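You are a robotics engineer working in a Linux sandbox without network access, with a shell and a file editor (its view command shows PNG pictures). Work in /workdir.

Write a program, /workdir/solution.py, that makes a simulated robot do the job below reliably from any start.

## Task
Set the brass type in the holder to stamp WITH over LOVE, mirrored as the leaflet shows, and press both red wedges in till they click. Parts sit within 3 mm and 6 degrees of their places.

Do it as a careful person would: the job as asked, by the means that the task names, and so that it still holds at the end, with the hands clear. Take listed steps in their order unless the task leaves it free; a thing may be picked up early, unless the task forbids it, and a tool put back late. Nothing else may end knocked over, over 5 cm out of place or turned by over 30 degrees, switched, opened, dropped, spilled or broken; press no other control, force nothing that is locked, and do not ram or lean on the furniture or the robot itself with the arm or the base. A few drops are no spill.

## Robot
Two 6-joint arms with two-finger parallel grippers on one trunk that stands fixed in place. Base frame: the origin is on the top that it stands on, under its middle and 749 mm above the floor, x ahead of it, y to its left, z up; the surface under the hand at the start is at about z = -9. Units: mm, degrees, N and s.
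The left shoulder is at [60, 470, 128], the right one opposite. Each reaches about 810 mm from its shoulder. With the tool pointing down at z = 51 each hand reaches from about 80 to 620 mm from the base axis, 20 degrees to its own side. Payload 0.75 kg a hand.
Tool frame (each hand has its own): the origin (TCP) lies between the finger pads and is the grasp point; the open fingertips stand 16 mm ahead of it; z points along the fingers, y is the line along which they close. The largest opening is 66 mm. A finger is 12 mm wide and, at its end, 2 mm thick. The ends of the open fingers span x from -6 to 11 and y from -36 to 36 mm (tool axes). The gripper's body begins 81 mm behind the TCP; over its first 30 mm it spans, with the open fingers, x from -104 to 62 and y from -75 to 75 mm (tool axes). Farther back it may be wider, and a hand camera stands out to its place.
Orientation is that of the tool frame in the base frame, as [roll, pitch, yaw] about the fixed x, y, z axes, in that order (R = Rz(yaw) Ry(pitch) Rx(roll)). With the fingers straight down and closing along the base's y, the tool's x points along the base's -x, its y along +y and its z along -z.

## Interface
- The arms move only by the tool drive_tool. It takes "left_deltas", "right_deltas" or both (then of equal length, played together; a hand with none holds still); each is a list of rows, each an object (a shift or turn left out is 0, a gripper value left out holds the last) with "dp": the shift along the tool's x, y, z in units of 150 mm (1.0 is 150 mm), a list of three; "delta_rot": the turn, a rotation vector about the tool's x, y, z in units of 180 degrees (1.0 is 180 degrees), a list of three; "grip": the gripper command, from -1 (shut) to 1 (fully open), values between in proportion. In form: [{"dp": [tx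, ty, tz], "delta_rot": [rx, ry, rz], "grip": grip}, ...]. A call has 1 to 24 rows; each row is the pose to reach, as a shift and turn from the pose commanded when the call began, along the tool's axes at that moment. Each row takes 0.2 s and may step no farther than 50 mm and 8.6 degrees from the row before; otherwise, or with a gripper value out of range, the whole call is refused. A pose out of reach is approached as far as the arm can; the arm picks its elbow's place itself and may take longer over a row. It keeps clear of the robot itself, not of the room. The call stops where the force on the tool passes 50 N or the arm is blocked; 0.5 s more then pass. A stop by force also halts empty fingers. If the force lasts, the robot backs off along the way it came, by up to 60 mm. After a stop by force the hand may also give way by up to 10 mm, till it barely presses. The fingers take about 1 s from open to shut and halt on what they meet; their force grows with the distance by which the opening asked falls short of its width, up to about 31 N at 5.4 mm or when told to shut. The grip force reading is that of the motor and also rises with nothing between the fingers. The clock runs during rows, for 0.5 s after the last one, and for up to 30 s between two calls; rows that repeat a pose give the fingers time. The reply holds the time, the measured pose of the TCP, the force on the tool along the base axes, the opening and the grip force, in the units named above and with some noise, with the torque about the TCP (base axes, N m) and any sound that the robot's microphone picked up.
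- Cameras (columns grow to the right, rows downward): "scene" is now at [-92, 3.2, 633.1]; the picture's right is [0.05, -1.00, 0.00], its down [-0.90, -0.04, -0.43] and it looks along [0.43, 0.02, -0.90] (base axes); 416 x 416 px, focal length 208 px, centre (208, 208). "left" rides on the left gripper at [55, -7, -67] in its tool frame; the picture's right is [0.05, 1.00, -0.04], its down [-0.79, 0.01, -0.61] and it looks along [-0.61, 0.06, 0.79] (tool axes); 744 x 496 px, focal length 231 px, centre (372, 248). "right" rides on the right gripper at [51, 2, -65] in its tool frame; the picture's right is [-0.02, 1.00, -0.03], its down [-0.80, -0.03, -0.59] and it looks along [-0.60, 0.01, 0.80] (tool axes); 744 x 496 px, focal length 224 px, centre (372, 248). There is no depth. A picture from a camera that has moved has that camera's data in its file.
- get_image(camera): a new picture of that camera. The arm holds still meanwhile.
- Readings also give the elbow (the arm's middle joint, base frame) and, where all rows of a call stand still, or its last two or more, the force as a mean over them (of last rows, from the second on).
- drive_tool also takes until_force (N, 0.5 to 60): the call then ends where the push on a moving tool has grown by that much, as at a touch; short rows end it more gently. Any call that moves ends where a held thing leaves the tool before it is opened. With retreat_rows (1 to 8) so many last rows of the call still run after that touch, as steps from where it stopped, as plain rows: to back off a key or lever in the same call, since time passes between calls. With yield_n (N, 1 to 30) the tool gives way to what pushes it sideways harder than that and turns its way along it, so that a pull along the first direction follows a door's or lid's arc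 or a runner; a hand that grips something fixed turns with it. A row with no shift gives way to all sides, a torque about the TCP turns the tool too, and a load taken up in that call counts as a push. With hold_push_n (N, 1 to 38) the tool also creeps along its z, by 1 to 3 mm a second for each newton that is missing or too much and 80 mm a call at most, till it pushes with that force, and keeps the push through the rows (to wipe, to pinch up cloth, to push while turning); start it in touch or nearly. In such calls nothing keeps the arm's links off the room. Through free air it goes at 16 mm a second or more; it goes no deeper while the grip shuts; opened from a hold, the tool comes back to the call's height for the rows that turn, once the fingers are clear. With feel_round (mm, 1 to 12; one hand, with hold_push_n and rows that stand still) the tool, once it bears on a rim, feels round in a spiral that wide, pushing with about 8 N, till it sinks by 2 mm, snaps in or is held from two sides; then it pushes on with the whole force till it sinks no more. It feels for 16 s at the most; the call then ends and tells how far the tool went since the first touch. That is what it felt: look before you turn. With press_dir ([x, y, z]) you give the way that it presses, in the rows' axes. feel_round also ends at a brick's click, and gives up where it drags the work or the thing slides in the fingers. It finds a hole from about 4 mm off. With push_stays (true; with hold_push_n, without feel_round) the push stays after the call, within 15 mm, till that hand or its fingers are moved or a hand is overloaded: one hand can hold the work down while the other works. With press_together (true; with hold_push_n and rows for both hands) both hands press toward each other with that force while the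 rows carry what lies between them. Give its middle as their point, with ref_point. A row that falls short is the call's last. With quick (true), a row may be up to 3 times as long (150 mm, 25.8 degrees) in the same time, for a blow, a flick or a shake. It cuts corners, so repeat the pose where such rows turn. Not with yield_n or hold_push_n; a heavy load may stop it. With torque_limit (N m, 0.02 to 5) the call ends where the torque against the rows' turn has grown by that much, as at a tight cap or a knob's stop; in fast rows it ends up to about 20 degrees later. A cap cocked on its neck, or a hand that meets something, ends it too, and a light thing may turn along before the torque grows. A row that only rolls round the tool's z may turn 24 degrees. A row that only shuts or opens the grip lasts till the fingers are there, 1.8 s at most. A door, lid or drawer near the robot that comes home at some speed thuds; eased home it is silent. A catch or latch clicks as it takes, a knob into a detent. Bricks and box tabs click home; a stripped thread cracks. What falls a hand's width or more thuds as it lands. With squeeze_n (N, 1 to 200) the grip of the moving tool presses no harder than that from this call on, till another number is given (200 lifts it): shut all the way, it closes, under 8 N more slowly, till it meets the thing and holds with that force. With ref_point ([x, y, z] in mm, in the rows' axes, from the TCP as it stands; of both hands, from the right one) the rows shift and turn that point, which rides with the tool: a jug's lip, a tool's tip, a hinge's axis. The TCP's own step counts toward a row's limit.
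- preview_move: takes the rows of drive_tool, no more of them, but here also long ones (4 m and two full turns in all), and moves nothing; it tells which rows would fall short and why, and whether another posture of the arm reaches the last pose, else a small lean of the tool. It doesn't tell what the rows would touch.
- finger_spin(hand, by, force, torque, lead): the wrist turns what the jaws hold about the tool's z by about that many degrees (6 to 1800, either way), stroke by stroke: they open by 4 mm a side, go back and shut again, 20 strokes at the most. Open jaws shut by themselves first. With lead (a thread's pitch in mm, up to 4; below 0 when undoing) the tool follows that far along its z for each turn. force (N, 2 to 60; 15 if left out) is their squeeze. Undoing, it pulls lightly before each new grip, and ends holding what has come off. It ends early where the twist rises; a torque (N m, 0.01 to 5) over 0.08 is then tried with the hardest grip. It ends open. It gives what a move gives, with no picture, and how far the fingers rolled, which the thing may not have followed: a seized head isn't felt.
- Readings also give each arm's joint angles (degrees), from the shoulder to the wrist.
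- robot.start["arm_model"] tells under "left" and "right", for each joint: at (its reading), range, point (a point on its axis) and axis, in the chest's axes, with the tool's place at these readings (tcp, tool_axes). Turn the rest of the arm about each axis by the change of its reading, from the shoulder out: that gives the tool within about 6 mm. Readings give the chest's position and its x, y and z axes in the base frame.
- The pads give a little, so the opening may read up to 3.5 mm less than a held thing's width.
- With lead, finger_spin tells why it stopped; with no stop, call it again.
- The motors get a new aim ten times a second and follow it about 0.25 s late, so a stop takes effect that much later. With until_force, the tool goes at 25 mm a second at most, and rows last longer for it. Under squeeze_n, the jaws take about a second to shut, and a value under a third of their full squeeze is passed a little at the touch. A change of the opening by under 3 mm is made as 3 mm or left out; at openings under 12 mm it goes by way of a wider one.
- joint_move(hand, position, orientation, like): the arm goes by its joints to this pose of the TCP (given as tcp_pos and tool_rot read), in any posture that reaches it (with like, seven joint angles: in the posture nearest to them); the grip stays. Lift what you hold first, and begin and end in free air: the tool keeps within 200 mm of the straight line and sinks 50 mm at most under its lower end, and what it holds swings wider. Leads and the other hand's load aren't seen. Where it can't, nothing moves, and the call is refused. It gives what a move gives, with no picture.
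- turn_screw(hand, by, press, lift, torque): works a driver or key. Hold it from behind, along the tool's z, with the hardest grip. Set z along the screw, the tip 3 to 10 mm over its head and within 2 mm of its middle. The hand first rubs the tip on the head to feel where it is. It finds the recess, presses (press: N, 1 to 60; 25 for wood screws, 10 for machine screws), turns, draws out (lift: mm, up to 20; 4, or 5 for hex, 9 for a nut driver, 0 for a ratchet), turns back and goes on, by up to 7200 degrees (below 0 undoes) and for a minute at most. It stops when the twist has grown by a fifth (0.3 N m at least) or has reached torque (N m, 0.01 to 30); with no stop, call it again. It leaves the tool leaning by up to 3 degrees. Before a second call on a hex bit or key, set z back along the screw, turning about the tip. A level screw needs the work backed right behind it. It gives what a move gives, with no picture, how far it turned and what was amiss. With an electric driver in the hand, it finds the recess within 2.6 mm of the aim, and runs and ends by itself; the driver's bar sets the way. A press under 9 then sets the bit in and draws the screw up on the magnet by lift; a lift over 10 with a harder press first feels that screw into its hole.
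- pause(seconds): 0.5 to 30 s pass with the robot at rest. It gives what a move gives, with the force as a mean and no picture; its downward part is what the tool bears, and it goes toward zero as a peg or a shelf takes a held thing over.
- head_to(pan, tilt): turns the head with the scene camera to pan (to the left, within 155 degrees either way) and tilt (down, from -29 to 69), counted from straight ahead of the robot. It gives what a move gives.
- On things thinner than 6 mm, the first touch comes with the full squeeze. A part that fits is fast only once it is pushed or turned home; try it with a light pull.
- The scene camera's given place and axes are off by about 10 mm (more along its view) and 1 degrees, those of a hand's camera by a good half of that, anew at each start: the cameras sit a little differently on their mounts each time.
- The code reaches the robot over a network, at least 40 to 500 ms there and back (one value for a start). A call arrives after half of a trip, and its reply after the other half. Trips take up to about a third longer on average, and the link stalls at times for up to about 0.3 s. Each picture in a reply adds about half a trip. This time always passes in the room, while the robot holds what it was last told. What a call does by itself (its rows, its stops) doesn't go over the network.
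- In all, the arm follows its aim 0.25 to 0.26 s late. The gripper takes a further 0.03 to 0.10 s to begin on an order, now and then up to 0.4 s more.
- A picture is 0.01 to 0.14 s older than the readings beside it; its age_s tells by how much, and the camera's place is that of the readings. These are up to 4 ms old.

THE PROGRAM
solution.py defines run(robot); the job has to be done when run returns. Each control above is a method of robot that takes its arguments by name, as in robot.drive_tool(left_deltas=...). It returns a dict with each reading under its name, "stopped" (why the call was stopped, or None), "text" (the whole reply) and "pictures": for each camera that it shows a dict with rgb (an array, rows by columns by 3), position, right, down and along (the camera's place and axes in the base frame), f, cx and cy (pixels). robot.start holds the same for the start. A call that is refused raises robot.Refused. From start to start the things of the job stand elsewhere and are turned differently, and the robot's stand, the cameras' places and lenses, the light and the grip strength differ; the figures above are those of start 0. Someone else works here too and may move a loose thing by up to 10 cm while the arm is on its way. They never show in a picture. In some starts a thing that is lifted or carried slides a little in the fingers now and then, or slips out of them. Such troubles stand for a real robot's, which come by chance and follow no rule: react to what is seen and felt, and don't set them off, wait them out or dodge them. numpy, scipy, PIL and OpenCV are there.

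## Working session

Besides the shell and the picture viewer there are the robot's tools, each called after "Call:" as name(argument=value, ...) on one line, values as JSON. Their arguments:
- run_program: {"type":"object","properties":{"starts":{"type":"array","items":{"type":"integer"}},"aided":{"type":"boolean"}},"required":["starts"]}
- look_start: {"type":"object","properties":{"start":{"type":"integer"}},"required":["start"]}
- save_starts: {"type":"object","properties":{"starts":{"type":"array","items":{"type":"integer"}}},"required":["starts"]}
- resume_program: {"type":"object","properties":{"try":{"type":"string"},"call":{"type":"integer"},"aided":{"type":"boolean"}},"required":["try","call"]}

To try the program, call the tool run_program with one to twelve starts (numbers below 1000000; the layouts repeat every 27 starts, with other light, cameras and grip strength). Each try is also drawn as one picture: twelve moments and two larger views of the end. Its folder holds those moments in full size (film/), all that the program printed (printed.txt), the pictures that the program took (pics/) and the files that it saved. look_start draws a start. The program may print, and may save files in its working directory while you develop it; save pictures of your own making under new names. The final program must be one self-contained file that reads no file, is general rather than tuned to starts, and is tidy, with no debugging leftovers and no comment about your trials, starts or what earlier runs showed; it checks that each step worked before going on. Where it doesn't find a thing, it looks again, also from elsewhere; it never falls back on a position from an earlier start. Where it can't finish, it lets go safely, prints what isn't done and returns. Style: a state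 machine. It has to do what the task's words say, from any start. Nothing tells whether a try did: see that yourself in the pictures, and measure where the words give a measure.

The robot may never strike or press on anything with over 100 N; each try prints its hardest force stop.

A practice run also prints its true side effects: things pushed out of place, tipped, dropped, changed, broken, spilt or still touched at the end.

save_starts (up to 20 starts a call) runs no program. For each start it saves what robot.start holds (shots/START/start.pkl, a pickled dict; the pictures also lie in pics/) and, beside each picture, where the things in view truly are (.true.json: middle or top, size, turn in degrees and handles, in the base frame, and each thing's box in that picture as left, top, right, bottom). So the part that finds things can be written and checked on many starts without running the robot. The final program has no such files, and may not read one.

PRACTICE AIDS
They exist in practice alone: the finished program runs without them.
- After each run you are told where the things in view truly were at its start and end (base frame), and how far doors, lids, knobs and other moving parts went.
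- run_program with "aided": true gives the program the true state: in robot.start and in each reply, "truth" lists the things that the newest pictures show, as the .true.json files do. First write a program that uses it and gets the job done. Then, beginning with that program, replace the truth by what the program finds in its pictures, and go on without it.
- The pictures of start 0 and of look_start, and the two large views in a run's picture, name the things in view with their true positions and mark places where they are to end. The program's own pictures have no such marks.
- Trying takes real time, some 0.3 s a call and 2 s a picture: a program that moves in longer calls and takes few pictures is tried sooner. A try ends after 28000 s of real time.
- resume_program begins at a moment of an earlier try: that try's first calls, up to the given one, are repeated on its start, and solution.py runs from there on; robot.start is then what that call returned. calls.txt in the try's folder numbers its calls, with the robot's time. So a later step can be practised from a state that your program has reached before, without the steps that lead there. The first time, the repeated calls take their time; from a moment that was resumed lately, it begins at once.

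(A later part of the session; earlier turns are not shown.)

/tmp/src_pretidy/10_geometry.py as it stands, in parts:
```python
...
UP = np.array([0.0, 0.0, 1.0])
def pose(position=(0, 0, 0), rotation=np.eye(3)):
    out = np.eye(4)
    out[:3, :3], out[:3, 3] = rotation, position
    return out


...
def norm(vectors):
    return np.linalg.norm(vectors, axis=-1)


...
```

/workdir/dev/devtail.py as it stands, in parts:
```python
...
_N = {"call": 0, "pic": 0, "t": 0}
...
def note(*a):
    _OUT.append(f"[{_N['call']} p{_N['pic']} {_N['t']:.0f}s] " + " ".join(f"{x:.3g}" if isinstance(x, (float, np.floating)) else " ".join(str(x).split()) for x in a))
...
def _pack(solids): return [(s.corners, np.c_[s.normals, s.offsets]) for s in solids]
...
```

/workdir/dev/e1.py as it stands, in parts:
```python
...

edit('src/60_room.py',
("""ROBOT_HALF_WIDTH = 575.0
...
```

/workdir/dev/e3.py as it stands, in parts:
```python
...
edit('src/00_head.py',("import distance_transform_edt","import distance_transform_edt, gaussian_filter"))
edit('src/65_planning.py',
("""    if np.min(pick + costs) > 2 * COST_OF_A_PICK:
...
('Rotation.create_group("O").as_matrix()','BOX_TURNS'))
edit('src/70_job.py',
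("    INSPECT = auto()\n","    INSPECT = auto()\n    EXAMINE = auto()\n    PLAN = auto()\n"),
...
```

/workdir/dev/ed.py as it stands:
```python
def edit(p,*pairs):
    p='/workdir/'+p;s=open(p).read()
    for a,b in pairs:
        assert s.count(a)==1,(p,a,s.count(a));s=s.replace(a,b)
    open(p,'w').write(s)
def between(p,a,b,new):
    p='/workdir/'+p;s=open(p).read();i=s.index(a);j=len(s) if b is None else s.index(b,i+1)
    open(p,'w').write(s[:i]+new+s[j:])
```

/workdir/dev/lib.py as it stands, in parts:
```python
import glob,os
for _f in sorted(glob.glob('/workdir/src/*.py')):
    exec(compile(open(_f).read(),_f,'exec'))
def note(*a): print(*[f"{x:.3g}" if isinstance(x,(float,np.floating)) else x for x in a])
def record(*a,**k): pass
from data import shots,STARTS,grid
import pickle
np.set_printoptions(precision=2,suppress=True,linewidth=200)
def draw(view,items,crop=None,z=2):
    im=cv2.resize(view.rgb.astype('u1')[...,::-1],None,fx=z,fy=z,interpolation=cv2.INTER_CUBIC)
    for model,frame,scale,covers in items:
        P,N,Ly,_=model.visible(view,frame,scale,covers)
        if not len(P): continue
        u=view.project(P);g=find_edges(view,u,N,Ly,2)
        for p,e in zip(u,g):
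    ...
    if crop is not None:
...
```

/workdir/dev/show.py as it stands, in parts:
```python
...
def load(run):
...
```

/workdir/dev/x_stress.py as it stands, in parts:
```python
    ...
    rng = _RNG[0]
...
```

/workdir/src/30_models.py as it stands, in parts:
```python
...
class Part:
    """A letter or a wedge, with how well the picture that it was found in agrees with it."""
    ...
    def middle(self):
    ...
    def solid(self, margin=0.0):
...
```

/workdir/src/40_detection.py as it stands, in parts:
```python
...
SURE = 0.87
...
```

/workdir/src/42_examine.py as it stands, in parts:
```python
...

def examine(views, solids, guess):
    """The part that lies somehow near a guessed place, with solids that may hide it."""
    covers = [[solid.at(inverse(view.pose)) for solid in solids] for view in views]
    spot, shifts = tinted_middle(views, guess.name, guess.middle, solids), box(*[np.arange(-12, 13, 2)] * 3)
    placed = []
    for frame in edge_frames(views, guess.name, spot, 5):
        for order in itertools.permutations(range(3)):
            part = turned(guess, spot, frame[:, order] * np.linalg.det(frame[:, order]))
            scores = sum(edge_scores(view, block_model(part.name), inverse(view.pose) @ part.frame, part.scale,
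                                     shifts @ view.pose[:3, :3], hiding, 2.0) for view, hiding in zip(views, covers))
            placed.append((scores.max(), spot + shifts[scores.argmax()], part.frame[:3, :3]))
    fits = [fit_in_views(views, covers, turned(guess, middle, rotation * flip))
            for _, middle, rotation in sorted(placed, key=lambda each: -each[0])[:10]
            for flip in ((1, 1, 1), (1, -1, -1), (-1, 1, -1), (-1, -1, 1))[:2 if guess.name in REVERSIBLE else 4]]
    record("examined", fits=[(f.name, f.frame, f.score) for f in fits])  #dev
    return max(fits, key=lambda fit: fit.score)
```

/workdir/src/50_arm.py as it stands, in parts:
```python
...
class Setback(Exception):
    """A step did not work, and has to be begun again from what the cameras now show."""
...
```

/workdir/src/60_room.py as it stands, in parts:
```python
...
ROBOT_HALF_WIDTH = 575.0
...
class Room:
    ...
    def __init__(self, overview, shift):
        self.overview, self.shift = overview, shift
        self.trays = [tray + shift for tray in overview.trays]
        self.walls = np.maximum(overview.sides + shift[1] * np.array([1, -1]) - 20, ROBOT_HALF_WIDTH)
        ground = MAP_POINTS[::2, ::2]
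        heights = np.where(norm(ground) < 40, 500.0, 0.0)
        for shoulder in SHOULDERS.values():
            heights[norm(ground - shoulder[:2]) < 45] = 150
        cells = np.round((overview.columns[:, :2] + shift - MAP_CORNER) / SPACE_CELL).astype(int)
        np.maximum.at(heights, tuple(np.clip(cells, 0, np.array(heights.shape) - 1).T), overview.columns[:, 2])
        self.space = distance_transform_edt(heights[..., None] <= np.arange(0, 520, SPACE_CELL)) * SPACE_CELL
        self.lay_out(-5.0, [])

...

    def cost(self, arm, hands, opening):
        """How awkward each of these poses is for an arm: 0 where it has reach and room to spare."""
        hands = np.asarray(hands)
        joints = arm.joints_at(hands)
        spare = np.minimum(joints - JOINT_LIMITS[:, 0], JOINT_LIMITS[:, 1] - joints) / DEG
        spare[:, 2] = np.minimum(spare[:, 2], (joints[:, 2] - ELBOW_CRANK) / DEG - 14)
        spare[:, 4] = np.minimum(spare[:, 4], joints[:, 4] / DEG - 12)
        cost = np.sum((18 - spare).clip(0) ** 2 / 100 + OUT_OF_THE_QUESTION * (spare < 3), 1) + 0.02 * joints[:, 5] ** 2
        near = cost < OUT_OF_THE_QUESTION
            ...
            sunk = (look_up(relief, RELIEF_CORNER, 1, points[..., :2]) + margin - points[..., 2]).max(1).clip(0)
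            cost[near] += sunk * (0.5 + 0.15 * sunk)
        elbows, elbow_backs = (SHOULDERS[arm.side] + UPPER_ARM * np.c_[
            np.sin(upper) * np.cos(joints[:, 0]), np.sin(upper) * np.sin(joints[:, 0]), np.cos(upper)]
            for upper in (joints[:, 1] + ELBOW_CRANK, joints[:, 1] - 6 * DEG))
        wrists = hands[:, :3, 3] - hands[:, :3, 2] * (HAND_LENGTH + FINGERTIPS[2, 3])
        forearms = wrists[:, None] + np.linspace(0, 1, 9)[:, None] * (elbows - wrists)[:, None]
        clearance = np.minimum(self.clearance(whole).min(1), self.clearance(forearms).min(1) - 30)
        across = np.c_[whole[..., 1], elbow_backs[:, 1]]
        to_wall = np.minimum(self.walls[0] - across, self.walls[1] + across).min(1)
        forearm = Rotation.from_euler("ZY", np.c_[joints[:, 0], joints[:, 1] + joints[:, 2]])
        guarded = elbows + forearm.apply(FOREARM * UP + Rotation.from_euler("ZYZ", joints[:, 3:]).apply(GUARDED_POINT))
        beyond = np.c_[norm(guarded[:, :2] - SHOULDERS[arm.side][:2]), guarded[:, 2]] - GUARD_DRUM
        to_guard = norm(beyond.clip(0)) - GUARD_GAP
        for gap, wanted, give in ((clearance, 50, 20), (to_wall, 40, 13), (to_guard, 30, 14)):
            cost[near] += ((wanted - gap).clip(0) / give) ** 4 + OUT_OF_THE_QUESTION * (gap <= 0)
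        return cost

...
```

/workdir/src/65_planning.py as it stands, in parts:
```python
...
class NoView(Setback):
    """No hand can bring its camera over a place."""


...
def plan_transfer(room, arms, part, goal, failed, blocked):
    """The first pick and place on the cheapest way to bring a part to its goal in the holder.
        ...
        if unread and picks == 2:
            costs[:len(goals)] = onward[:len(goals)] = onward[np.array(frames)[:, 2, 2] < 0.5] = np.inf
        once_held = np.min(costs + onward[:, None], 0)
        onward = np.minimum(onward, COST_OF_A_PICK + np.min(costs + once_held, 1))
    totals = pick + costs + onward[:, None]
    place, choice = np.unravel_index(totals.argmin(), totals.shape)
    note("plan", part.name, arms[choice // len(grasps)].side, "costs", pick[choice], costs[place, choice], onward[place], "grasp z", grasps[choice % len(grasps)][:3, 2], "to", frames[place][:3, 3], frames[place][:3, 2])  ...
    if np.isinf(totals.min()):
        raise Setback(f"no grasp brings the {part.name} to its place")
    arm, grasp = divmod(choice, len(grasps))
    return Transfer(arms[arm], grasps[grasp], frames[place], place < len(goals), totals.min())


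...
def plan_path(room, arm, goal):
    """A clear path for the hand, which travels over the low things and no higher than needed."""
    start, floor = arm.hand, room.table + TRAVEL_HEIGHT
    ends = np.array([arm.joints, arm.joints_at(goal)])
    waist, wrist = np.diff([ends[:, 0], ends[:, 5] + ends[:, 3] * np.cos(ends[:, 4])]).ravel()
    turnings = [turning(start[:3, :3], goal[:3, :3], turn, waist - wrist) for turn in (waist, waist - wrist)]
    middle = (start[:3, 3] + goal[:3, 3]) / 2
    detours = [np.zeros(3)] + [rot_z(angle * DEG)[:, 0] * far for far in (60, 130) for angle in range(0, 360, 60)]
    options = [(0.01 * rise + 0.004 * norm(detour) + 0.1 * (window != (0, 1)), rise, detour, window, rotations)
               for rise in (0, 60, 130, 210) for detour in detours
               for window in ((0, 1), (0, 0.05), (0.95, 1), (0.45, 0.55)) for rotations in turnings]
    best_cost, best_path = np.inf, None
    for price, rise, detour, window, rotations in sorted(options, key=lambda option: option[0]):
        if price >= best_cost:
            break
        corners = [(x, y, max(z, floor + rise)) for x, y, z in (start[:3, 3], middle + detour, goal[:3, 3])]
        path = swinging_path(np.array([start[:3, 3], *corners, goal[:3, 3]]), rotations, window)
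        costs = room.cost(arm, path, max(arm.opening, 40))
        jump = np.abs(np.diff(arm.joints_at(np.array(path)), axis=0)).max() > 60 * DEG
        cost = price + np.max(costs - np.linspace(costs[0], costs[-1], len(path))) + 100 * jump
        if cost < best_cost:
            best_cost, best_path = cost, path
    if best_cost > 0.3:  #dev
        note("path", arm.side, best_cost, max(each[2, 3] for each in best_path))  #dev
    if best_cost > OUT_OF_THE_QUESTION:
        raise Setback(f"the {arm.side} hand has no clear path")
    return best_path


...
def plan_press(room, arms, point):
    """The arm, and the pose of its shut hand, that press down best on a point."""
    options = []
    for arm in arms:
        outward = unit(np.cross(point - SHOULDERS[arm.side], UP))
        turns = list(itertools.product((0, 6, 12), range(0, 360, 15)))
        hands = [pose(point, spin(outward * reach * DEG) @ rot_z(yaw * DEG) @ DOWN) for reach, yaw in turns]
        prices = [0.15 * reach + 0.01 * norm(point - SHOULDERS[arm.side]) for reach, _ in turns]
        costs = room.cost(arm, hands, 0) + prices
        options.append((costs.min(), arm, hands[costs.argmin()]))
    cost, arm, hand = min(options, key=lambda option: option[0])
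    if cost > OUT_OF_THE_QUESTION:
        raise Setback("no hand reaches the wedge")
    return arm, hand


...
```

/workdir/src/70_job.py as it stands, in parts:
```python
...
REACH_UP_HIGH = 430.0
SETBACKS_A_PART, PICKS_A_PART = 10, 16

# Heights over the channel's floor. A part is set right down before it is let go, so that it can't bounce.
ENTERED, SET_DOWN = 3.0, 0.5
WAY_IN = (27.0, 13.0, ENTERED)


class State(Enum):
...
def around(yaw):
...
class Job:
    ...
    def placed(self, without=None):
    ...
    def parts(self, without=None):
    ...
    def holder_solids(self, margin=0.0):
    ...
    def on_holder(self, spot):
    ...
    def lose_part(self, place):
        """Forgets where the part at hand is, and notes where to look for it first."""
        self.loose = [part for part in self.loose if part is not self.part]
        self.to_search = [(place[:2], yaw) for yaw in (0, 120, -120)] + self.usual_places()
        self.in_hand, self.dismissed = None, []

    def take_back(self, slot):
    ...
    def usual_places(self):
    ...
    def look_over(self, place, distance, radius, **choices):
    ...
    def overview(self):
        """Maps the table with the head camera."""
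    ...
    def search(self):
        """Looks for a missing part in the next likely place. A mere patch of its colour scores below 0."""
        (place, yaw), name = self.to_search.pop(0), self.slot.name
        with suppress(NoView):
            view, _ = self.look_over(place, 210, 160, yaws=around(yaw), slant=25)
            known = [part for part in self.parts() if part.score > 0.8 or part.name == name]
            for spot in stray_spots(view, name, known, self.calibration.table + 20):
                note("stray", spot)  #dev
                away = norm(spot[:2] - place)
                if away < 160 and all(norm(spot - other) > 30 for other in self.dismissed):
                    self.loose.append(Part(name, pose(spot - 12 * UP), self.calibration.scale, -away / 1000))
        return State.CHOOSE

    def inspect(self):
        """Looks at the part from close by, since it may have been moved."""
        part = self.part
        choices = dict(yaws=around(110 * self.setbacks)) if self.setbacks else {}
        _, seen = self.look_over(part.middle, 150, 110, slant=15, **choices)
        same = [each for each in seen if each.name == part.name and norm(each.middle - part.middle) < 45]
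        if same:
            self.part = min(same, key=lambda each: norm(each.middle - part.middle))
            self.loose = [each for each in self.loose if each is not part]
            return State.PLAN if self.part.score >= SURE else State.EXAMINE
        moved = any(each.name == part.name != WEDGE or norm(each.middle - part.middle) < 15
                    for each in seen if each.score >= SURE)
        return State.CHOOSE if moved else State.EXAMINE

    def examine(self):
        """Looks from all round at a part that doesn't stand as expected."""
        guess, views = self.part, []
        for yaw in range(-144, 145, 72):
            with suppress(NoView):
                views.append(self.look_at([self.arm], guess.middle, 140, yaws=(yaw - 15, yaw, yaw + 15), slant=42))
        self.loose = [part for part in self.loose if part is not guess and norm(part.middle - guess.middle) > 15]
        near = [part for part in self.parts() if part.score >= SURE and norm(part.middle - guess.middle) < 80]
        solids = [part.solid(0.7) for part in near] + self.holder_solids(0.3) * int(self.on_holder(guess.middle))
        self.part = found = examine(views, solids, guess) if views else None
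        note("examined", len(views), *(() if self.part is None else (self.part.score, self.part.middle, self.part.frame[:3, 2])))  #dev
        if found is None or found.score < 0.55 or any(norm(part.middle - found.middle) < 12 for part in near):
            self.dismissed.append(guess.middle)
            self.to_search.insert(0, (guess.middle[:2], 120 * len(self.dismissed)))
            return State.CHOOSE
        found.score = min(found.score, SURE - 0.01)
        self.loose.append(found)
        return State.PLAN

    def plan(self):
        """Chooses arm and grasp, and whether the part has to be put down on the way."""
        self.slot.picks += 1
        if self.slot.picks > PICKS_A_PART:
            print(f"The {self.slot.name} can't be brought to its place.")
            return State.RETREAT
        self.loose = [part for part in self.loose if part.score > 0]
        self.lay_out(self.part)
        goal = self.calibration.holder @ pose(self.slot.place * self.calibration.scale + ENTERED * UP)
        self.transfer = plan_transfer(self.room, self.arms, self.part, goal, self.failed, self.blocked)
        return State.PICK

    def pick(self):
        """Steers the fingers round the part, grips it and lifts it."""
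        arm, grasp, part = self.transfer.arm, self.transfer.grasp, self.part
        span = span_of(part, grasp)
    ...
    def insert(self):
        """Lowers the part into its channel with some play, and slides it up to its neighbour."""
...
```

```bash
cd /workdir && ls dev; cat dev/replay.py; grep -n "class Solid" -A40 src/20_tracking.py src/10_geometry.py | head -70; grep -n "DROPPED\|STATE\|SETBACK\|stray\|examined\|found I\|REPLY\|SET " runs/036_start43/notes.txt | cut -c1-170 | grep -v "STATE CHOOSE" | sed -n 25,75p
```

```text
base0.py
cams_bptl.pkl
cams_n.pkl
cams_pt.pkl
data.py
det1.py
devtail.py
dims.py
drops.py
e1.py
e2.py
e3.py
ed.py
fit_fingers.py
fit_holder.py
fit_holder2.py
fit_holder3.py
fit_kin.py
fit_kin2.py
fit_parts.py
fr1.py
fr2.py
fr3.py
g1.py
g2.py
g3.py
glyph1.py
glyph2.py
glyph3.py
glyphavg.pkl
guard.pkl
guard2.py
h1.py
h2.py
h3.py
h4.py
hchk.py
hfit.pkl
hinit.pkl
intr.py
kin.pkl
kin.py
lag0.py
lib.py
mem.py
mont.py
mounts.pkl
mounts.py
moved.py
o1.txt
o2.txt
old.py
old_solution_collect.py
p1.py
p2.py
p3.py
pfit.pkl
r1.py
r2.py
r3.py
recall.pkl
refine.py
refit.py
rel.py
rel2.py
rel3.py
replay.py
s1.py
sc1.py
sc2.py
sc3.py
sc4.py
sc5.py
scene0.py
show.py
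surpr.py
t1.py
t2.py
t3.py
unused.py
verdict.py
w1.py
w2.py
wedge1.py
wedge2.py
x_around.py
x_drop.py
x_guard.py
x_path.py
x_press.py
x_rel.py
x_rel2.py
x_resume.py
x_stress.py
# replays a recorded run through the present solution.py (dev build); writes to /tmp/replay
import sys,pickle,glob,os,cv2,runpy,json,numpy as np
run=f'/workdir/runs/{sys.argv[1]}'
L=[m for m in pickle.load(open(run+'/log.pkl','rb')) if m['kind'] in('call','start')]
pics=[f for f in sorted(glob.glob(run+'/pics/*.png'),key=lambda f:int(os.path.basename(f).split('_')[0])) if not os.path.basename(f).startswith('000')]
class R:
    class Refused(Exception): pass
    start=L.pop(0)['reply'] if L[0]['kind']=='start' else pickle.load(open(f"/workdir/shots/{sys.argv[1].split('start')[1]}/start.pkl",'rb'))
    def __getattr__(s,n):
        def f(**kw):
            m=L.pop(0)
            assert m['name']==n,(m['call'],m['name'],n)
            r=m['reply']
            for c,p in (r.get('pictures') or {}).items(): p['rgb']=cv2.imread(pics[m['pic']-1])[...,::-1]
            return r
        return f
os.makedirs('/tmp/replay',exist_ok=True);os.chdir('/tmp/replay')
if os.path.islink('pics'): os.remove('pics')
os.symlink(run+'/pics','pics')
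runpy.run_path('/workdir/solution.py')['run'](R())
src/10_geometry.py:77:class Solid:
src/10_geometry.py-78-    """A convex body: its corners, and its planes with normals . x + offsets <= 0 inside."""
src/10_geometry.py-79-
src/10_geometry.py-80-    def __init__(self, corners, planes=None):
src/10_geometry.py-81-        self.corners = np.asarray(corners, float)
src/10_geometry.py-82-        if planes is None:
src/10_geometry.py-83-            planes = np.unique(ConvexHull(self.corners).equations.round(5), axis=0)
src/10_geometry.py-84-        self.normals, self.offsets = planes[:, :3], planes[:, 3]
src/10_geometry.py-85-
src/10_geometry.py-86-    def at(self, frame, margin=0.0, scale=1.0):
src/10_geometry.py-87-        normals = self.normals @ frame[:3, :3].T
src/10_geometry.py-88-        offsets = self.offsets * scale - normals @ frame[:3, 3] - margin
src/10_geometry.py-89-        return Solid(apply(frame, self.corners * scale), np.c_[normals, offsets])
src/10_geometry.py-90-
src/10_geometry.py-91-    def hides(self, points):
src/10_geometry.py-92-        """Which of the points this body covers, seen from the origin."""
src/10_geometry.py-93-        slope = points @ self.normals.T
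src/10_geometry.py-94-        slope[np.abs(slope) < 1e-9] = 1e-9
src/10_geometry.py-95-        crossing = -self.offsets / slope
src/10_geometry.py-96-        enter = np.where(slope < 0, crossing, 0).max(1)
src/10_geometry.py-97-        leave = np.where(slope > 0, crossing, 1).min(1)
src/10_geometry.py-98-        return np.maximum(enter, 0) < np.minimum(leave, 1)
src/10_geometry.py-99-
src/10_geometry.py-100-    def faces(self):
src/10_geometry.py-101-        """The corners of each face, anticlockwise from outside."""
src/10_geometry.py-102-        for normal, offset in zip(self.normals, self.offsets):
src/10_geometry.py-103-            ring = self.corners[np.abs(self.corners @ normal + offset) < 0.01]
src/10_geometry.py-104-            spokes = ring - ring.mean(0)
src/10_geometry.py-105-            yield ring[np.argsort(np.arctan2(spokes @ np.cross(normal, spokes[0]), spokes @ spokes[0]))]
src/10_geometry.py-106-
117:[94 p32 208s] stray [901.33 44.43 12.93]
119:[94 p32 208s] STATE SEARCH
125:[97 p33 217s] stray [ 170.97 -152.25 12.93]
126:[97 p33 217s] stray [ 368.68 -321.1 12.93]
127:[97 p33 217s] stray [ 718.49 -210.66 12.93]
128:[97 p33 217s] stray [ 785.01 -163.71 12.93]
130:[97 p33 217s] STATE INSPECT
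133:[99 p34 221s] STATE EXAMINE
134:[111 p39 252s] examined 5 0.289 [ 208.2 -130.48 12.84] [ 0.95 0.29 -0.15]
136:[111 p39 252s] STATE INSPECT
138:[113 p40 258s] STATE EXAMINE
139:[124 p45 286s] examined 5 0.513 [ 373.1 -344.95 -7.75] [ 0.11 -0.14 0.98]
141:[124 p45 286s] STATE SEARCH
145:[127 p46 298s] stray [ 778.45 -150.07 12.93]
146:[127 p46 298s] stray [ 710.54 -196.27 12.93]
147:[127 p46 298s] stray [ 369.6 -292.73 12.93]
149:[127 p46 298s] STATE SEARCH
152:[130 p47 306s] stray [ 173.89 -254.22 12.93]
153:[130 p47 306s] stray [211.13 261.47 12.93]
154:[130 p47 306s] stray [375.09 235.79 12.93]
155:[130 p47 306s] stray [204.01 392.35 12.93]
156:[130 p47 306s] stray [993.23 205.33 12.93]
158:[130 p47 306s] STATE INSPECT
161:[132 p48 309s] STATE EXAMINE
162:[145 p53 342s] examined 5 0.877 [ 212.47 -251.82 10.94] [-0.06 -0.01 1. ]
164:[145 p53 342s] STATE SEARCH
169:[148 p54 351s] STATE SEARCH
175:[151 p55 359s] stray [508.06 469.15 12.93]
176:[151 p55 359s] stray [579.76 475.11 12.93]
178:[151 p55 359s] STATE SEARCH
181:[153 p56 363s] stray [ 632.86 -236.07 12.93]
182:[153 p56 363s] stray [ 993.73 -283.78 12.93]
183:[153 p56 363s] stray [951.63 64.01 12.93]
185:[153 p56 363s] STATE SEARCH
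187:[155 p57 366s] stray [ 626.25 -228.48 12.93]
188:[155 p57 366s] stray [ 785.96 -306.57 12.93]
190:[155 p57 366s] STATE SEARCH
194:[157 p58 370s] stray [507.43 472.46 12.93]
195:[157 p58 370s] stray [583.23 508.14 12.93]
197:[157 p58 370s] STATE SEARCH
199:[160 p59 379s] found I 0.791 [ 313.62 -138.43 3.19] -9.3 [-0. -0.03 1. ] 94.8
201:[160 p59 379s] stray [ 172.4 -130.93 12.93]
202:[160 p59 379s] stray [ 182.56 -126.02 12.93]
203:[160 p59 379s] stray [ 370.68 -316.19 12.93]
204:[160 p59 379s] stray [221.52 171.79 12.93]
205:[160 p59 379s] stray [222.09 227.74 12.93]
206:[160 p59 379s] stray [549.23 613.96 12.93]
207:[160 p59 379s] stray [ 765.06 -171.71 12.93]
209:[160 p59 379s] STATE SEARCH
212:[163 p60 387s] stray [524.2 460.09 12.93]
213:[163 p60 387s] stray [575.16 476.58 12.93]
```

```bash
cd /workdir && sed -n 78,118p runs/036_start43/notes.txt | cut -c1-190; cat dev/e3.py | head -40; cd dev && python3 show.py 036_start43 f29 f30 f31 f32 f115 f116
```

```text
[61 p22 139s] slid [-0.18 0.45 -0.01 -0.21 0.13 -0.2 ]
[63 p22 143s] STATE CHECK_SLOT
[64 p23 143s] holder 0.847 361 [1.14 1.16 1.14] [ 0.01 -0.05 0.13]
[64 p23 143s] calibration left [289.15 64.21 5.31] -83.7 1.04 [-0.04 -0.01 0.09 0. 0.03 -0. ]
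[64 p23 143s] SET W 0.927 [-0.27 0.28 0.23] -0.583 0.936
[64 p23 143s] STATE CHOOSE
[64 p23 143s] STATE INSPECT
[67 p23 154s] surprise right [-0.46 -1.55 2.83 0.11 -0.45 -0.15]
[68 p24 154s] found I 0.973 [ 325.29 -230.07 10.21] -2.07 [-0. -0. 1.] 167
[68 p24 154s] found E 0.973 [ 233.55 -199.88 11.25] -1.06 [ 0.01 -0. 1. ] -175
[68 p24 154s] found V 0.877 [ 215.12 -143.46 11.16] -1.16 [-0. -0.01 1. ] 124
[68 p24 154s] found wedge 0.977 [ 334.53 -283.51 9.36] -2.02 [-0.01 0.01 1. ] 38.7
[68 p24 154s] STATE PLAN
[68 p24 154s] plan I right costs 0.0252 1.62 0 grasp z [ 0.09 -0. -1. ] to [315.69 51.34 8.31] [0. 0. 1.]
[68 p24 154s] STATE PICK
[69 p24 156s] sync right [ 0.15 1.23 0.17 -0.08 0.23 -0.01] None
[71 p25 160s] track 0.974 [-0.2 -0.17 0.23 -0.32 0.24 -0. ] ground -1.94
[73 p26 162s] track 0.973 [-0.04 0.07 0.29 0. -0.06 -0.04] ground -1.64
[75 p27 164s] track 0.964 [-0.02 -0.06 -0.05 0.07 0.04 -0.03] ground -1.69
[75 p27 164s] at grasp [-1.34 0.11 -2.18 -0.14 -0.31 -0.15] 35
[76 p27 166s] closed 25.1 26 32.9
[78 p28 168s] in hand I 0.907 [-0.1 0. -0.5 0.1 -0.3 0.2] 0.907 [-0.1 0. -0.5 0.1 -0.3 0.2]
[78 p28 168s] STATE INSERT
[80 p29 174s] in hand I 0.0717 [ 0.2 0. 1. -0.1 2.7 -0.4] 0.941 [-1. -0. 4.2 -0.1 -1.6 -0. ]
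[80 p29 174s] holder 0.91 353 [1.6 1.35 1.3 ] [-0.02 0.03 0.14]
[80 p29 174s] calibration right [289.23 64.47 5.41] -83.7 1.04 [ 0.05 0.04 0.08 -0.15 0.16 0.03]
[80 p29 174s] over slot [-3.11 0.07 32.36 0.35 -1.27 -0.1 ]
[84 p29 180s] DROPPED at [315.23 52.19 73.36]
[84 p29 180s] SETBACK the right arm was stopped: test drop
[84 p29 180s] STATE RECOVER
[85 p29 182s] STATE CHOOSE
[85 p29 182s] STATE SEARCH
[89 p30 193s] found W 0.893 [319.18 28.75 16.12] 3.87 [-0. -0. 1.] -83.7
[89 p30 193s] STATE CHOOSE
[89 p30 193s] STATE SEARCH
[91 p31 200s] found W 0.927 [319.34 29.2 16.01] 3.64 [-0.01 0. 1. ] -83.7
[91 p31 200s] STATE CHOOSE
[91 p31 200s] STATE SEARCH
[94 p32 208s] found W 0.863 [317.98 30.36 18.16] 5.24 [ 0.04 -0.01 1. ] -84.2
[94 p32 208s] stray [901.33 44.43 12.93]
[94 p32 208s] STATE CHOOSE
from ed import *
s=open('/workdir/src/42_examine.py').read()
tint=s[s.index('def tinted'):s.index('def edge_frames')]
edit('src/42_examine.py',(tint,'''def stray_spots(view, name, known, height):
    """Where the picture shows a part-sized patch of a part's colour that no known part explains."""
    mask = tinted(view, name).astype(np.uint8)
    for part in known:
        corners = apply(inverse(view.pose), part.middle + 1.4 * (part.solid().corners - part.middle))
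        if corners[:, 2].min() > 20:
            cv2.fillConvexPoly(mask, cv2.convexHull(view.project(corners).astype(np.int32)), 0)
    spots = []
    for patch in patches(cv2.morphologyEx(mask, cv2.MORPH_OPEN, np.ones((4, 4), np.uint8))):
        outline = view.on_plane(cv2.convexHull(patch.astype(np.int32))[:, 0], height)
        if 80 < cv2.contourArea(outline[:, :2].astype(np.float32)) < 3000:
            spots.append(view.on_plane(patch.mean(0), height))
    return spots


def tinted_middle(views, name, spot, solids):
    """The place near a spot, outside the solids, that most views show in a part's colour."""
    points = box(*[np.arange(-36, 37, 3)] * 3) + spot
    votes = np.mean([sample(tinted(view, name).astype(np.float32), view.project(apply(inverse(view.pose), points))[None])[0]
                     for view in views], 0) ** 4
    for solid in solids:
        votes *= np.max(points @ solid.normals.T + solid.offsets, 1) > 1
    return points[gaussian_filter(votes.reshape(25, 25, 25), 2.5, mode="constant").argmax()]


'''),
("def fit_in_views",'''def black_on_face(view, part, covers):
    """How many more black spots a letter shows on its face than on its plain sides."""
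    grid = box(*[np.linspace(-1, 1, 9)] * 3)
    grid = grid[np.sum(np.abs(grid) == 1, 1) == 1]
    frame = inverse(view.pose) @ part.frame
    points = apply(frame, (grid + UP) * (WIDTHS[part.name], BODY_DEPTH, BODY_HEIGHT) * part.scale / 2)
    seen = view.shows(points, covers) & (np.sum(np.trunc(grid) @ frame[:3, :3].T * unit(points), 1) < -0.25)
    _, green, blue = sample(view.rgb, view.project(points)[None])[0].T
    return np.where(grid[:, 2] == 1, 1, -1) @ (seen & (green < 60) & (green < 1.45 * blue + 3))
```

View /tmp/m.png

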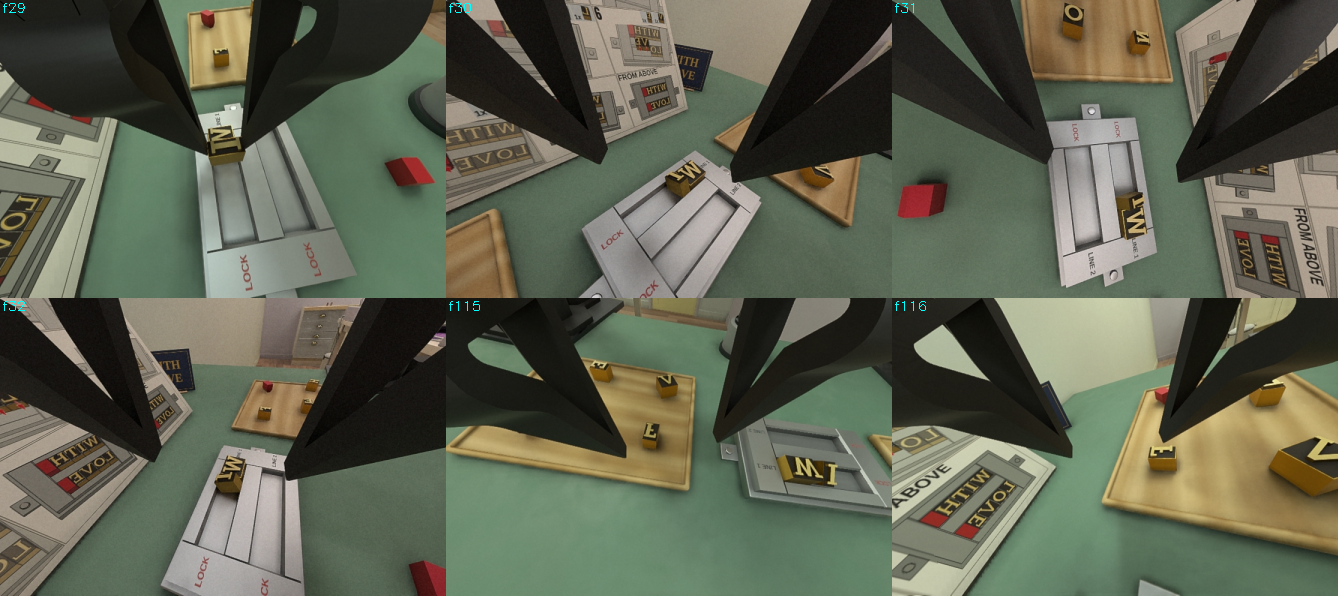

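```bash
cd /workdir && cp -r src /tmp/src_036 && sed -i 's/NoView/NoWay/g' src/*.py && cd dev && cat > fx1.py <<'EOF'
from ed import *
edit('src/10_geometry.py',('''    def hides(self, points):''','''    def gap_to(self, points):
        """How far each point lies outside, at least."""
        return np.max(points @ self.normals.T + self.offsets, -1)

    def hides(self, points):'''))
edit('src/42_examine.py',
('''        votes *= np.max(points @ solid.normals.T + solid.offsets, 1) > 1''','''        votes *= solid.gap_to(points) > 1'''),
('''def examine(views, solids, guess):
    """The part that lies somehow near a guessed place, with solids that may hide it."""
    covers =''','''def clear_of(others, part, shifts):
    """For each of these shifts, whether the part's core lies outside the other parts."""
    core = (part.middle + np.r_[part.solid().corners, [part.middle]]) / 2 + shifts[:, None]
    return np.all([other.solid().gap_to(core).min(1) > 0 for other in others], 0)


def examine(views, others, fixed, guess):
    """The part that lies somehow near a guessed place, among other parts and fixed solids."""
    solids = [other.solid(0.7) for other in others] + fixed
    covers ='''),
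('''            placed.append((scores.max(),''','''            scores = np.where(clear_of(others, part, shifts), scores, -np.inf)
            placed.append((scores.max(),'''),
('''    return max(fits, key=lambda fit: fit.score)''','''    fits = [fit for fit in fits if fit.score > 0.55 and clear_of(others, fit, np.zeros((1, 3)))]
    return max(fits, key=lambda fit: fit.score, default=None)'''))
edit('src/60_room.py',
('''        self.walls = np.maximum(overview.sides + shift[1] * np.array([1, -1]) - 20, ROBOT_HALF_WIDTH)
''','''        self.sides = overview.sides + shift[1] * np.array([1, -1])
'''),
('''    def cost(self, arm, hands, opening):''','''    def to_walls(self, points):
        """The walls may run aslant, so they count as nearer ahead of and behind the table's middle."""
        walls = np.maximum(self.sides - 20 - 0.2 * np.abs(points[..., :1] - 300), ROBOT_HALF_WIDTH)
        return np.min(walls - points[..., 1:2] * (1, -1), -1)

    def cost(self, arm, hands, opening):'''),
('''        across = np.c_[whole[..., 1], elbow_backs[:, 1]]
        to_wall = np.minimum(self.walls[0] - across, self.walls[1] + across).min(1)
''','''        to_wall = np.minimum(self.to_walls(whole).min(1), self.to_walls(elbow_backs))
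'''))
edit('src/65_planning.py',
('''"""No hand can bring its camera over a place."""''','''"""No hand can get to where it is needed."""'''),
('''raise Setback(f"no grasp''','''raise NoWay(f"no grasp'''),
('''raise Setback(f"the {arm.side} hand has no clear path")''','''raise NoWay(f"the {arm.side} hand has no clear path")'''),
('''raise Setback("no hand reaches the wedge")''','''raise NoWay("no hand reaches the wedge")'''))
edit('src/70_job.py',
('''SETBACKS_A_PART, PICKS_A_PART = 10, 16
''','''SETBACKS_A_PART, PICKS_A_PART = 10, 16

# The sides from which a place is looked at where a part was lost.
ALL_ROUND = None
LOOKS_AFTER_A_LOSS = (0, 120, -120, ALL_ROUND, 60, 180)
'''),
('''for yaw in (0, 120, -120)] + self.usual_places()
        self.in_hand, self.dismissed = None, []
''','''for yaw in LOOKS_AFTER_A_LOSS] + self.usual_places()
        self.in_hand, self.dismissed = None, []

    def guess_at(self, place, score=0.0):
        spot = np.r_[place[:2], self.calibration.table + 8]
        return Part(self.slot.name, pose(spot), self.calibration.scale, score)

    def dismiss(self, guess):
        """Gives up a guess, and notes that the search goes on round it."""
        self.loose = [part for part in self.loose if part is not guess]
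        self.dismissed.append(guess.middle)
        self.to_search.insert(0, (guess.middle[:2], 120 * len(self.dismissed)))
'''),
('''        (place, yaw), name = self.to_search.pop(0), self.slot.name
''','''        (place, yaw), name = self.to_search.pop(0), self.slot.name
        if yaw is ALL_ROUND:
            self.part, self.dismissed = self.guess_at(place), []
            return State.EXAMINE
'''),
('''self.loose.append(Part(name, pose(spot - 12 * UP), self.calibration.scale, -away / 1000))''','''self.loose.append(self.guess_at(spot, -away / 1000))'''),
('''        part = self.part
        choices = dict(yaws=around(110 * self.setbacks)) if self.setbacks else {}
        _, seen = self.look_over(part.middle, 150, 110, slant=15, **choices)
''','''        part, seen = self.part, []
        choices = dict(yaws=around(110 * self.setbacks)) if self.setbacks else {}
        with suppress(NoWay):
            _, seen = self.look_over(part.middle, 150, 110, slant=15, **choices)
'''),
('''        self.transfer = plan_transfer(self.room, self.arms, self.part, goal, self.failed, self.blocked)
''','''        try:
            self.transfer = plan_transfer(self.room, self.arms, self.part, goal, self.failed, self.blocked)
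        except NoWay:
            self.dismiss(self.part)
            raise
'''))
between('src/70_job.py','''        self.loose = [part for part in self.loose if part is not guess and norm''','''        found.score = min(''','''        self.loose = [part for part in self.loose if part is not guess and norm(part.middle - guess.middle) > 15]
        near = [part for part in self.parts() if part.score >= SURE and norm(part.middle - guess.middle) < 80]
        fixed = self.holder_solids(0.3) if self.on_holder(guess.middle) else []
        self.part = found = examine(views, near, fixed, guess) if len(views) > 1 else None
        note("examined", len(views), *(() if self.part is None else (self.part.score, self.part.middle, self.part.frame[:3, 2])))  #dev
        if found is None:
            self.dismiss(guess)
            return State.CHOOSE
''')
EOF
python3 fx1.py && cd .. && grep -n "walls" src/*.py && python3 build.py dev dev/x_stress.py && cd dev && timeout 500 python3 replay.py 036_start44 | tail -3; grep -n "examined\|plan I" /tmp/replay/notes.txt | head
```

```text
src/60_room.py:31:    the walls that may stand at the table's sides."""
src/60_room.py:73:    def to_walls(self, points):
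src/60_room.py:74:        """The walls may run aslant, so they count as nearer ahead of and behind the table's middle."""
src/60_room.py:75:        walls = np.maximum(self.sides - 20 - 0.2 * np.abs(points[..., :1] - 300), ROBOT_HALF_WIDTH)
src/60_room.py:76:        return np.min(walls - points[..., 1:2] * (1, -1), -1)
src/60_room.py:101:        to_wall = np.minimum(self.to_walls(whole).min(1), self.to_walls(elbow_backs))
2243 lines
AssertionError: (170, 'drive_tool', 'get_image')

[169 p58 344s] cpu 25.3
96:[70 p25 152s] plan I right costs 0.0259 0.00597 0 grasp z [ 0. 0. -1.] to [360.07 -28. 10.55] [0. 0. 1.]
121:[88 p31 182s] plan I right costs 0.128 0.00597 0 grasp z [ 0. 0. -1.] to [360.07 -28. 10.55] [0. 0. 1.]
153:[114 p39 230s] plan I left costs 0.157 0.243 0 grasp z [-0.17 0. -0.98] to [359.65 -28.19 10.74] [0. 0. 1.]
175:[134 p44 267s] plan I left costs 0.0951 0.639 0 grasp z [-0.17 0. -0.98] to [359.65 -28.19 10.74] [0. 0. 1.]
196:[162 p55 327s] examined 5
```

```bash
cd /workdir/dev && python3 - <<'EOF'
import pickle,numpy as np
np.set_printoptions(precision=2,suppress=True,linewidth=200)
L=pickle.load(open('/tmp/replay/log.pkl','rb'))
for m in L:
    if m['kind']=='examined':
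        for n,f,s in sorted(m['fits'],key=lambda x:-x[2])[:12]: print(round(s,2),f[:3,3]+f[:3,2]*11,f[:3,0],f[:3,2])
for m in L:
    if m['kind']=='call' and m['pic']==55 and m['reply'].get('pictures'):
        for t in m['reply']['truth']:
            if 'letter i' in t['name'] or 'letter w' in t['name']: print(t)
EOF
python3 show.py 036_start44 f50 f51 f52 f53 f54 f55
```

```text
0.42 [356.19 -20.34  25.45] [-0.07 -0.46 -0.88] [ 1.   -0.05 -0.06]
0.42 [358.82 -22.84  22.11] [0.13 0.76 0.64] [-0.03 -0.64  0.77]
0.41 [355.8  -20.11  24.01] [-0.09 -0.64 -0.76] [ 1.   -0.05 -0.07]
0.41 [356.47 -21.6   23.42] [-0.1  -0.72 -0.68] [-0.99  0.06  0.09]
0.4 [357.61 -20.45  24.1 ] [ 0.13 -0.43 -0.89] [-0.99 -0.05 -0.12]
0.37 [358.41 -24.05  20.38] [-0.4   0.65  0.65] [-0.91 -0.21 -0.35]
0.35 [357.44 -20.01  25.23] [ 0.21 -0.43 -0.88] [0.98 0.08 0.19]
0.33 [358.9  -16.43  16.12] [-0.05 -0.87  0.49] [ 0.17 -0.49 -0.86]
0.33 [359.04 -27.07  21.23] [0.23 0.38 0.9 ] [ 0.08  0.91 -0.41]
0.33 [357.37 -20.1   24.53] [-0.19 -0.43 -0.88] [-0.98  0.12  0.15]
0.31 [358.88 -25.59  22.28] [0.13 0.66 0.74] [ 0.09  0.74 -0.67]
0.31 [359.13 -24.39  20.65] [-0.18  0.59  0.79] [ 0.02 -0.8   0.6 ]
{'name': 'letter w type', 'centre': [363.0, -49.0, 21.0], 'size': [32.0, 27.0, 25.0], 'yaw': -91.0, 'tilt': 0, 'foot_top_z': [8.0, 33.0]}
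{'name': 'letter i type', 'centre': [363.0, -19.0, 15.0], 'size': [13.0, 27.0, 25.0], 'yaw': -75.0, 'tilt': 90, 'foot_top_z': [8.0, 21.0]}
```

View /tmp/m.png

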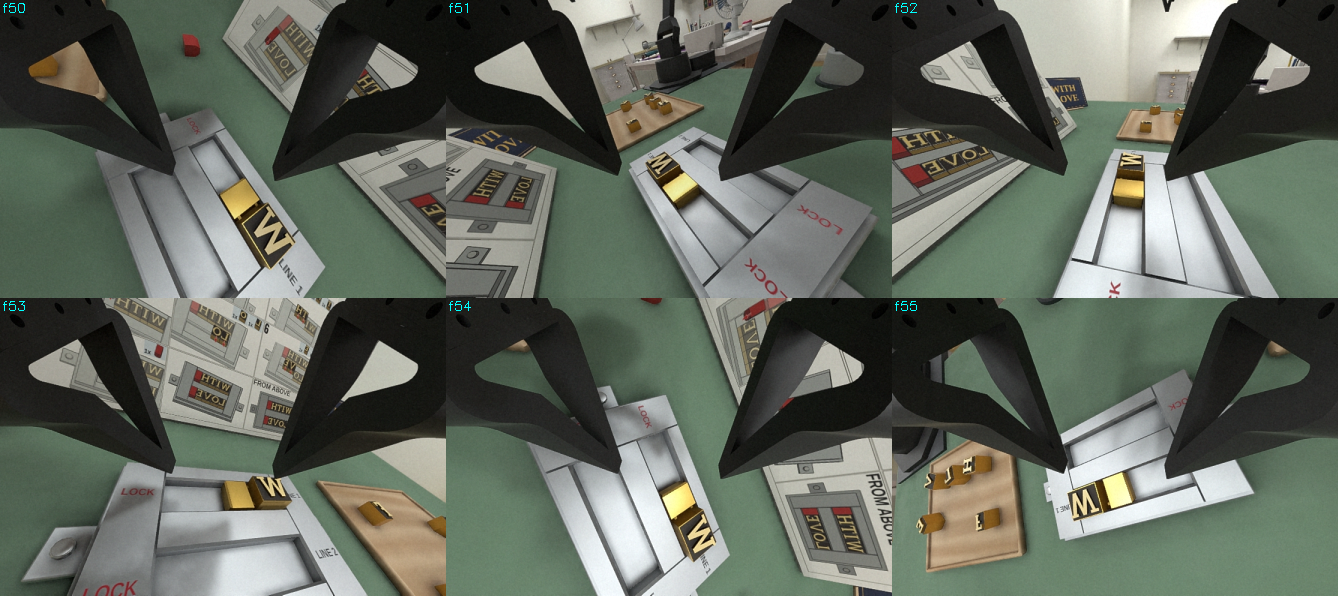

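```bash
cd /workdir/dev && cat > x_dump.py <<'EOF'
_examine = examine
def examine(views, others, fixed, guess):
    import pickle
    pickle.dump(([(dict(position=v.pose[:3,3], right=v.pose[:3,0], down=v.pose[:3,1], along=v.pose[:3,2], f=v.f, cx=v.centre[0], cy=v.centre[1], rgb=v.rgb), _pack(v.covers)) for v in views],
                 [(p.name,p.frame,p.scale,p.score) for p in others], _pack(fixed), (guess.name,guess.frame,guess.scale,guess.score)), open(f"/tmp/exam_{_N['pic']}.pkl","wb"))
    return _examine(views, others, fixed, guess)
EOF
grep -n "class View" -A75 ../src/20_tracking.py; grep -n "def tinted" -A14 ../src/*.py | head -40; grep -n "CHANNEL_DEPTH\|^WIDTHS\|BODY_HEIGHT =" ../src/30_models.py | head; cat lib.py | head -20
```

```text
8:class View:
9-    """One picture. Each of its layers is high on one kind of surface."""
10-
11-    def __init__(self, picture):
12-        self.rgb = picture["rgb"].astype(np.float32)
13-        self.focal = picture["f"]
14-        self.centre = np.array([picture["cx"], picture["cy"]]) - 0.5
15-        self.size = np.array(self.rgb.shape[1::-1])
16-        axes = np.c_[picture["right"], picture["down"], picture["along"]]
17-        self.given = pose(picture["position"], spin(spin_of(axes)))
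18-        self.pose = self.given
19-        self.covers = []
20-        self.known_slopes = {}
21-        red, green, blue = cv2.split(cv2.GaussianBlur(self.rgb, (0, 0), 0.6))
22-        light = 0.4 * red + 0.5 * green + 0.1 * blue
23-        self.level = cv2.GaussianBlur(light, (0, 0), 2.0) + 25
24-        self.layers = [light, -light, red - 1.4 * green, 0.2 * red + 0.6 * green - 1.4 * blue,
25-                       0.7 * red + 0.5 * blue - green, red]
26-
27-    @cached_property
28-    def red_mask(self):
29-        red, green, blue = cv2.split(cv2.GaussianBlur(self.rgb, (0, 0), 0.8) + 4)
30-        return np.uint8((red > 1.75 * green) & (red * blue > 1.25 * green ** 2) & (red > 30))
31-
32-    @cached_property
33-    def brass_mask(self):
34-        red, green, blue = cv2.split(cv2.GaussianBlur(self.rgb, (0, 0), 0.8) + 4)
35-        yellow = cv2.GaussianBlur(np.log(np.minimum(green, 1.05 * red) / blue), (0, 0), 1.0)
36-        yellower = cv2.morphologyEx(yellow, cv2.MORPH_TOPHAT, np.ones((71, 71), np.uint8))
37-        return np.uint8((yellower > 0.3) & (yellow > 0.5))
38-
39-    def slopes(self, layer, blur):
40-        """Which way a layer rises at each pixel; the length nears 1 at clear edges."""
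41-        if (layer, blur) not in self.known_slopes:
42-            smooth = cv2.GaussianBlur(self.layers[layer], (0, 0), blur)
43-            slope = np.dstack(np.gradient(smooth)[::-1]) * blur / self.level[..., None]
44-            self.known_slopes[layer, blur] = slope / (norm(slope)[..., None] + 1.5 * EDGE_CONTRAST[layer])
45-        return self.known_slopes[layer, blur]
46-
47-    def project(self, points):
48-        """Pixels of points that are given in the camera's frame."""
49-        return points[..., :2] / np.maximum(points[..., 2:], 1.0) * self.focal + self.centre
50-
51-    def rays(self, pixels):
52-        flat = (np.asarray(pixels, float) - self.centre) / self.focal
53-        return np.concatenate([flat, np.ones_like(flat[..., :1])], -1) @ self.pose[:3, :3].T
54-
55-    def on_plane(self, pixels, height):
56-        rays = self.rays(pixels)
57-        return self.pose[:3, 3] + rays * (height - self.pose[2, 3]) / np.minimum(rays[..., 2:], -0.02)
58-
59-    def shows(self, points, covers=()):
60-        """Which points, given in the camera's frame, are in the picture and not covered."""
61-        pixels = self.project(points)
62-        seen = (points[:, 2] > 15) & np.all((pixels > 3) & (pixels < self.size - 4), 1)
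63-        for solid in (*self.covers, *covers):
64-            seen[seen] = ~solid.hides(points[seen])
65-        return seen
66-
67-
68-def sample(layer, pixels):
69-    return cv2.remap(layer, pixels.astype(np.float32), None, cv2.INTER_CUBIC,
70-                     borderMode=cv2.BORDER_REPLICATE)
71-
72-
73-class Model:
74-    """Points along a thing's edges. Each borders on a face that is high in one layer of a view."""
75-
76-    def __init__(self, solids=()):
77-        self.solids = list(solids)
78-        self.table = np.zeros((0, 13))
79-
80-    def add_edge(self, start, end, normal, layer, spacing, other=(0, 0, 0), trim=0.5):
81-        """The face lies to the left of the edge. With the other face's normal, the edge counts
82-        only where it is part of the outline, and a crease only where it isn't."""
83-        start, end = np.asarray(start, float), np.asarray(end, float)
../src/40_detection.py:53:def tinted(view, name):
../src/40_detection.py-54-    """1 for each pixel that has the colour of this part's sides."""
../src/40_detection.py-55-    return view.red_mask if name == WEDGE else view.brass_mask
../src/40_detection.py-56-
../src/40_detection.py-57-
../src/40_detection.py-58-def redness(view, wedge, covers):
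../src/40_detection.py-59-    """Near 1 if the picture is red just inside a wedge's outline, and not just outside it."""
../src/40_detection.py-60-    points, normals, layers, _ = wedge.model.visible(view, inverse(view.pose) @ wedge.frame, wedge.scale, covers)
../src/40_detection.py-61-    if RED not in layers:
../src/40_detection.py-62-        return 0.0
../src/40_detection.py-63-    pixels, inward = view.project(points[layers == RED])[None], 3 * normals[layers == RED]
../src/40_detection.py-64-    inside = np.mean(sample(view.layers[RED], pixels + inward) > 0)
../src/40_detection.py-65-    return min(inside / 0.65, 1) - np.mean(sample(tinted(view, WEDGE), pixels - inward))
../src/40_detection.py-66-
../src/40_detection.py-67-
--
../src/42_examine.py:17:def tinted_middle(views, name, spot, solids):
../src/42_examine.py-18-    """The place near a spot, outside the solids, that most views show in a part's colour."""
../src/42_examine.py-19-    points = box(*[np.arange(-36, 37, 3)] * 3) + spot
../src/42_examine.py-20-    votes = np.mean([sample(tinted(view, name), view.project(apply(inverse(view.pose), points))[None])[0]
../src/42_examine.py-21-                     for view in views], 0) ** 4
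../src/42_examine.py-22-    for solid in solids:
../src/42_examine.py-23-        votes *= solid.gap_to(points) > 1
../src/42_examine.py-24-    return points[gaussian_filter(votes.reshape(25, 25, 25), 2.5, mode="constant").argmax()]
../src/42_examine.py-25-
../src/42_examine.py-26-
../src/42_examine.py-27-def edge_frames(views, name, spot, count):
../src/42_examine.py-28-    """The rotations whose axes run best along the edges of a part near this spot."""
../src/42_examine.py-29-    planes, weights = [], []
../src/42_examine.py-30-    for view in views:
../src/42_examine.py-31-        pixels = np.argwhere(cv2.dilate(tinted(view, name), np.ones((5, 5), np.uint8)))[:, ::-1]
29:CHANNEL_LENGTH, CHANNEL_WIDTH, CHANNEL_DEPTH, LINE_OFFSET = 102.2, 25.8, 10.0, 24.0
44:        model.solids.append(Solid(np.r_[box(xs, ys, (0, CHANNEL_DEPTH - 3)), box(*top, (CHANNEL_DEPTH,))]))
45:        add_face(*top, CHANNEL_DEPTH, BRIGHT, 3.0)
74:WIDTHS = dict(W=30, I=12, T=20, H=23, L=19, O=22.6, V=25.8, E=17.6, N=21.5, A=27.2, F=16.4, wedge=16)
import glob,os
for _f in sorted(glob.glob('/workdir/src/*.py')):
    exec(compile(open(_f).read(),_f,'exec'))
def note(*a): print(*[f"{x:.3g}" if isinstance(x,(float,np.floating)) else x for x in a])
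def record(*a,**k): pass
from data import shots,STARTS,grid
import pickle
np.set_printoptions(precision=2,suppress=True,linewidth=200)
def draw(view,items,crop=None,z=2):
    im=cv2.resize(view.rgb.astype('u1')[...,::-1],None,fx=z,fy=z,interpolation=cv2.INTER_CUBIC)
    for model,frame,scale,covers in items:
        P,N,Ly,_=model.visible(view,frame,scale,covers)
        if not len(P): continue
        u=view.project(P);g=find_edges(view,u,N,Ly,2)
        for p,e in zip(u,g):
            cv2.circle(im,tuple(np.round(((p+.5)*z-.5)*16).astype(int)),16,(0,255,0) if abs(e)<.8 else (0,0,255),-1,cv2.LINE_AA,4)
    if crop is not None:
        x,y,w,h=[int(v) for v in crop];im=cv2.copyMakeBorder(im,400*z,400*z,400*z,400*z,cv2.BORDER_CONSTANT)[(y+400)*z:(y+400+h)*z,(x+400)*z:(x+400+w)*z]
    return im[::-1,::-1].copy()
def read_pose(r,n): return pose(r[n+'_tcp_pos'],Rotation.from_euler('xyz',r[n+'_tool_rot'],degrees=True).as_matrix())
```

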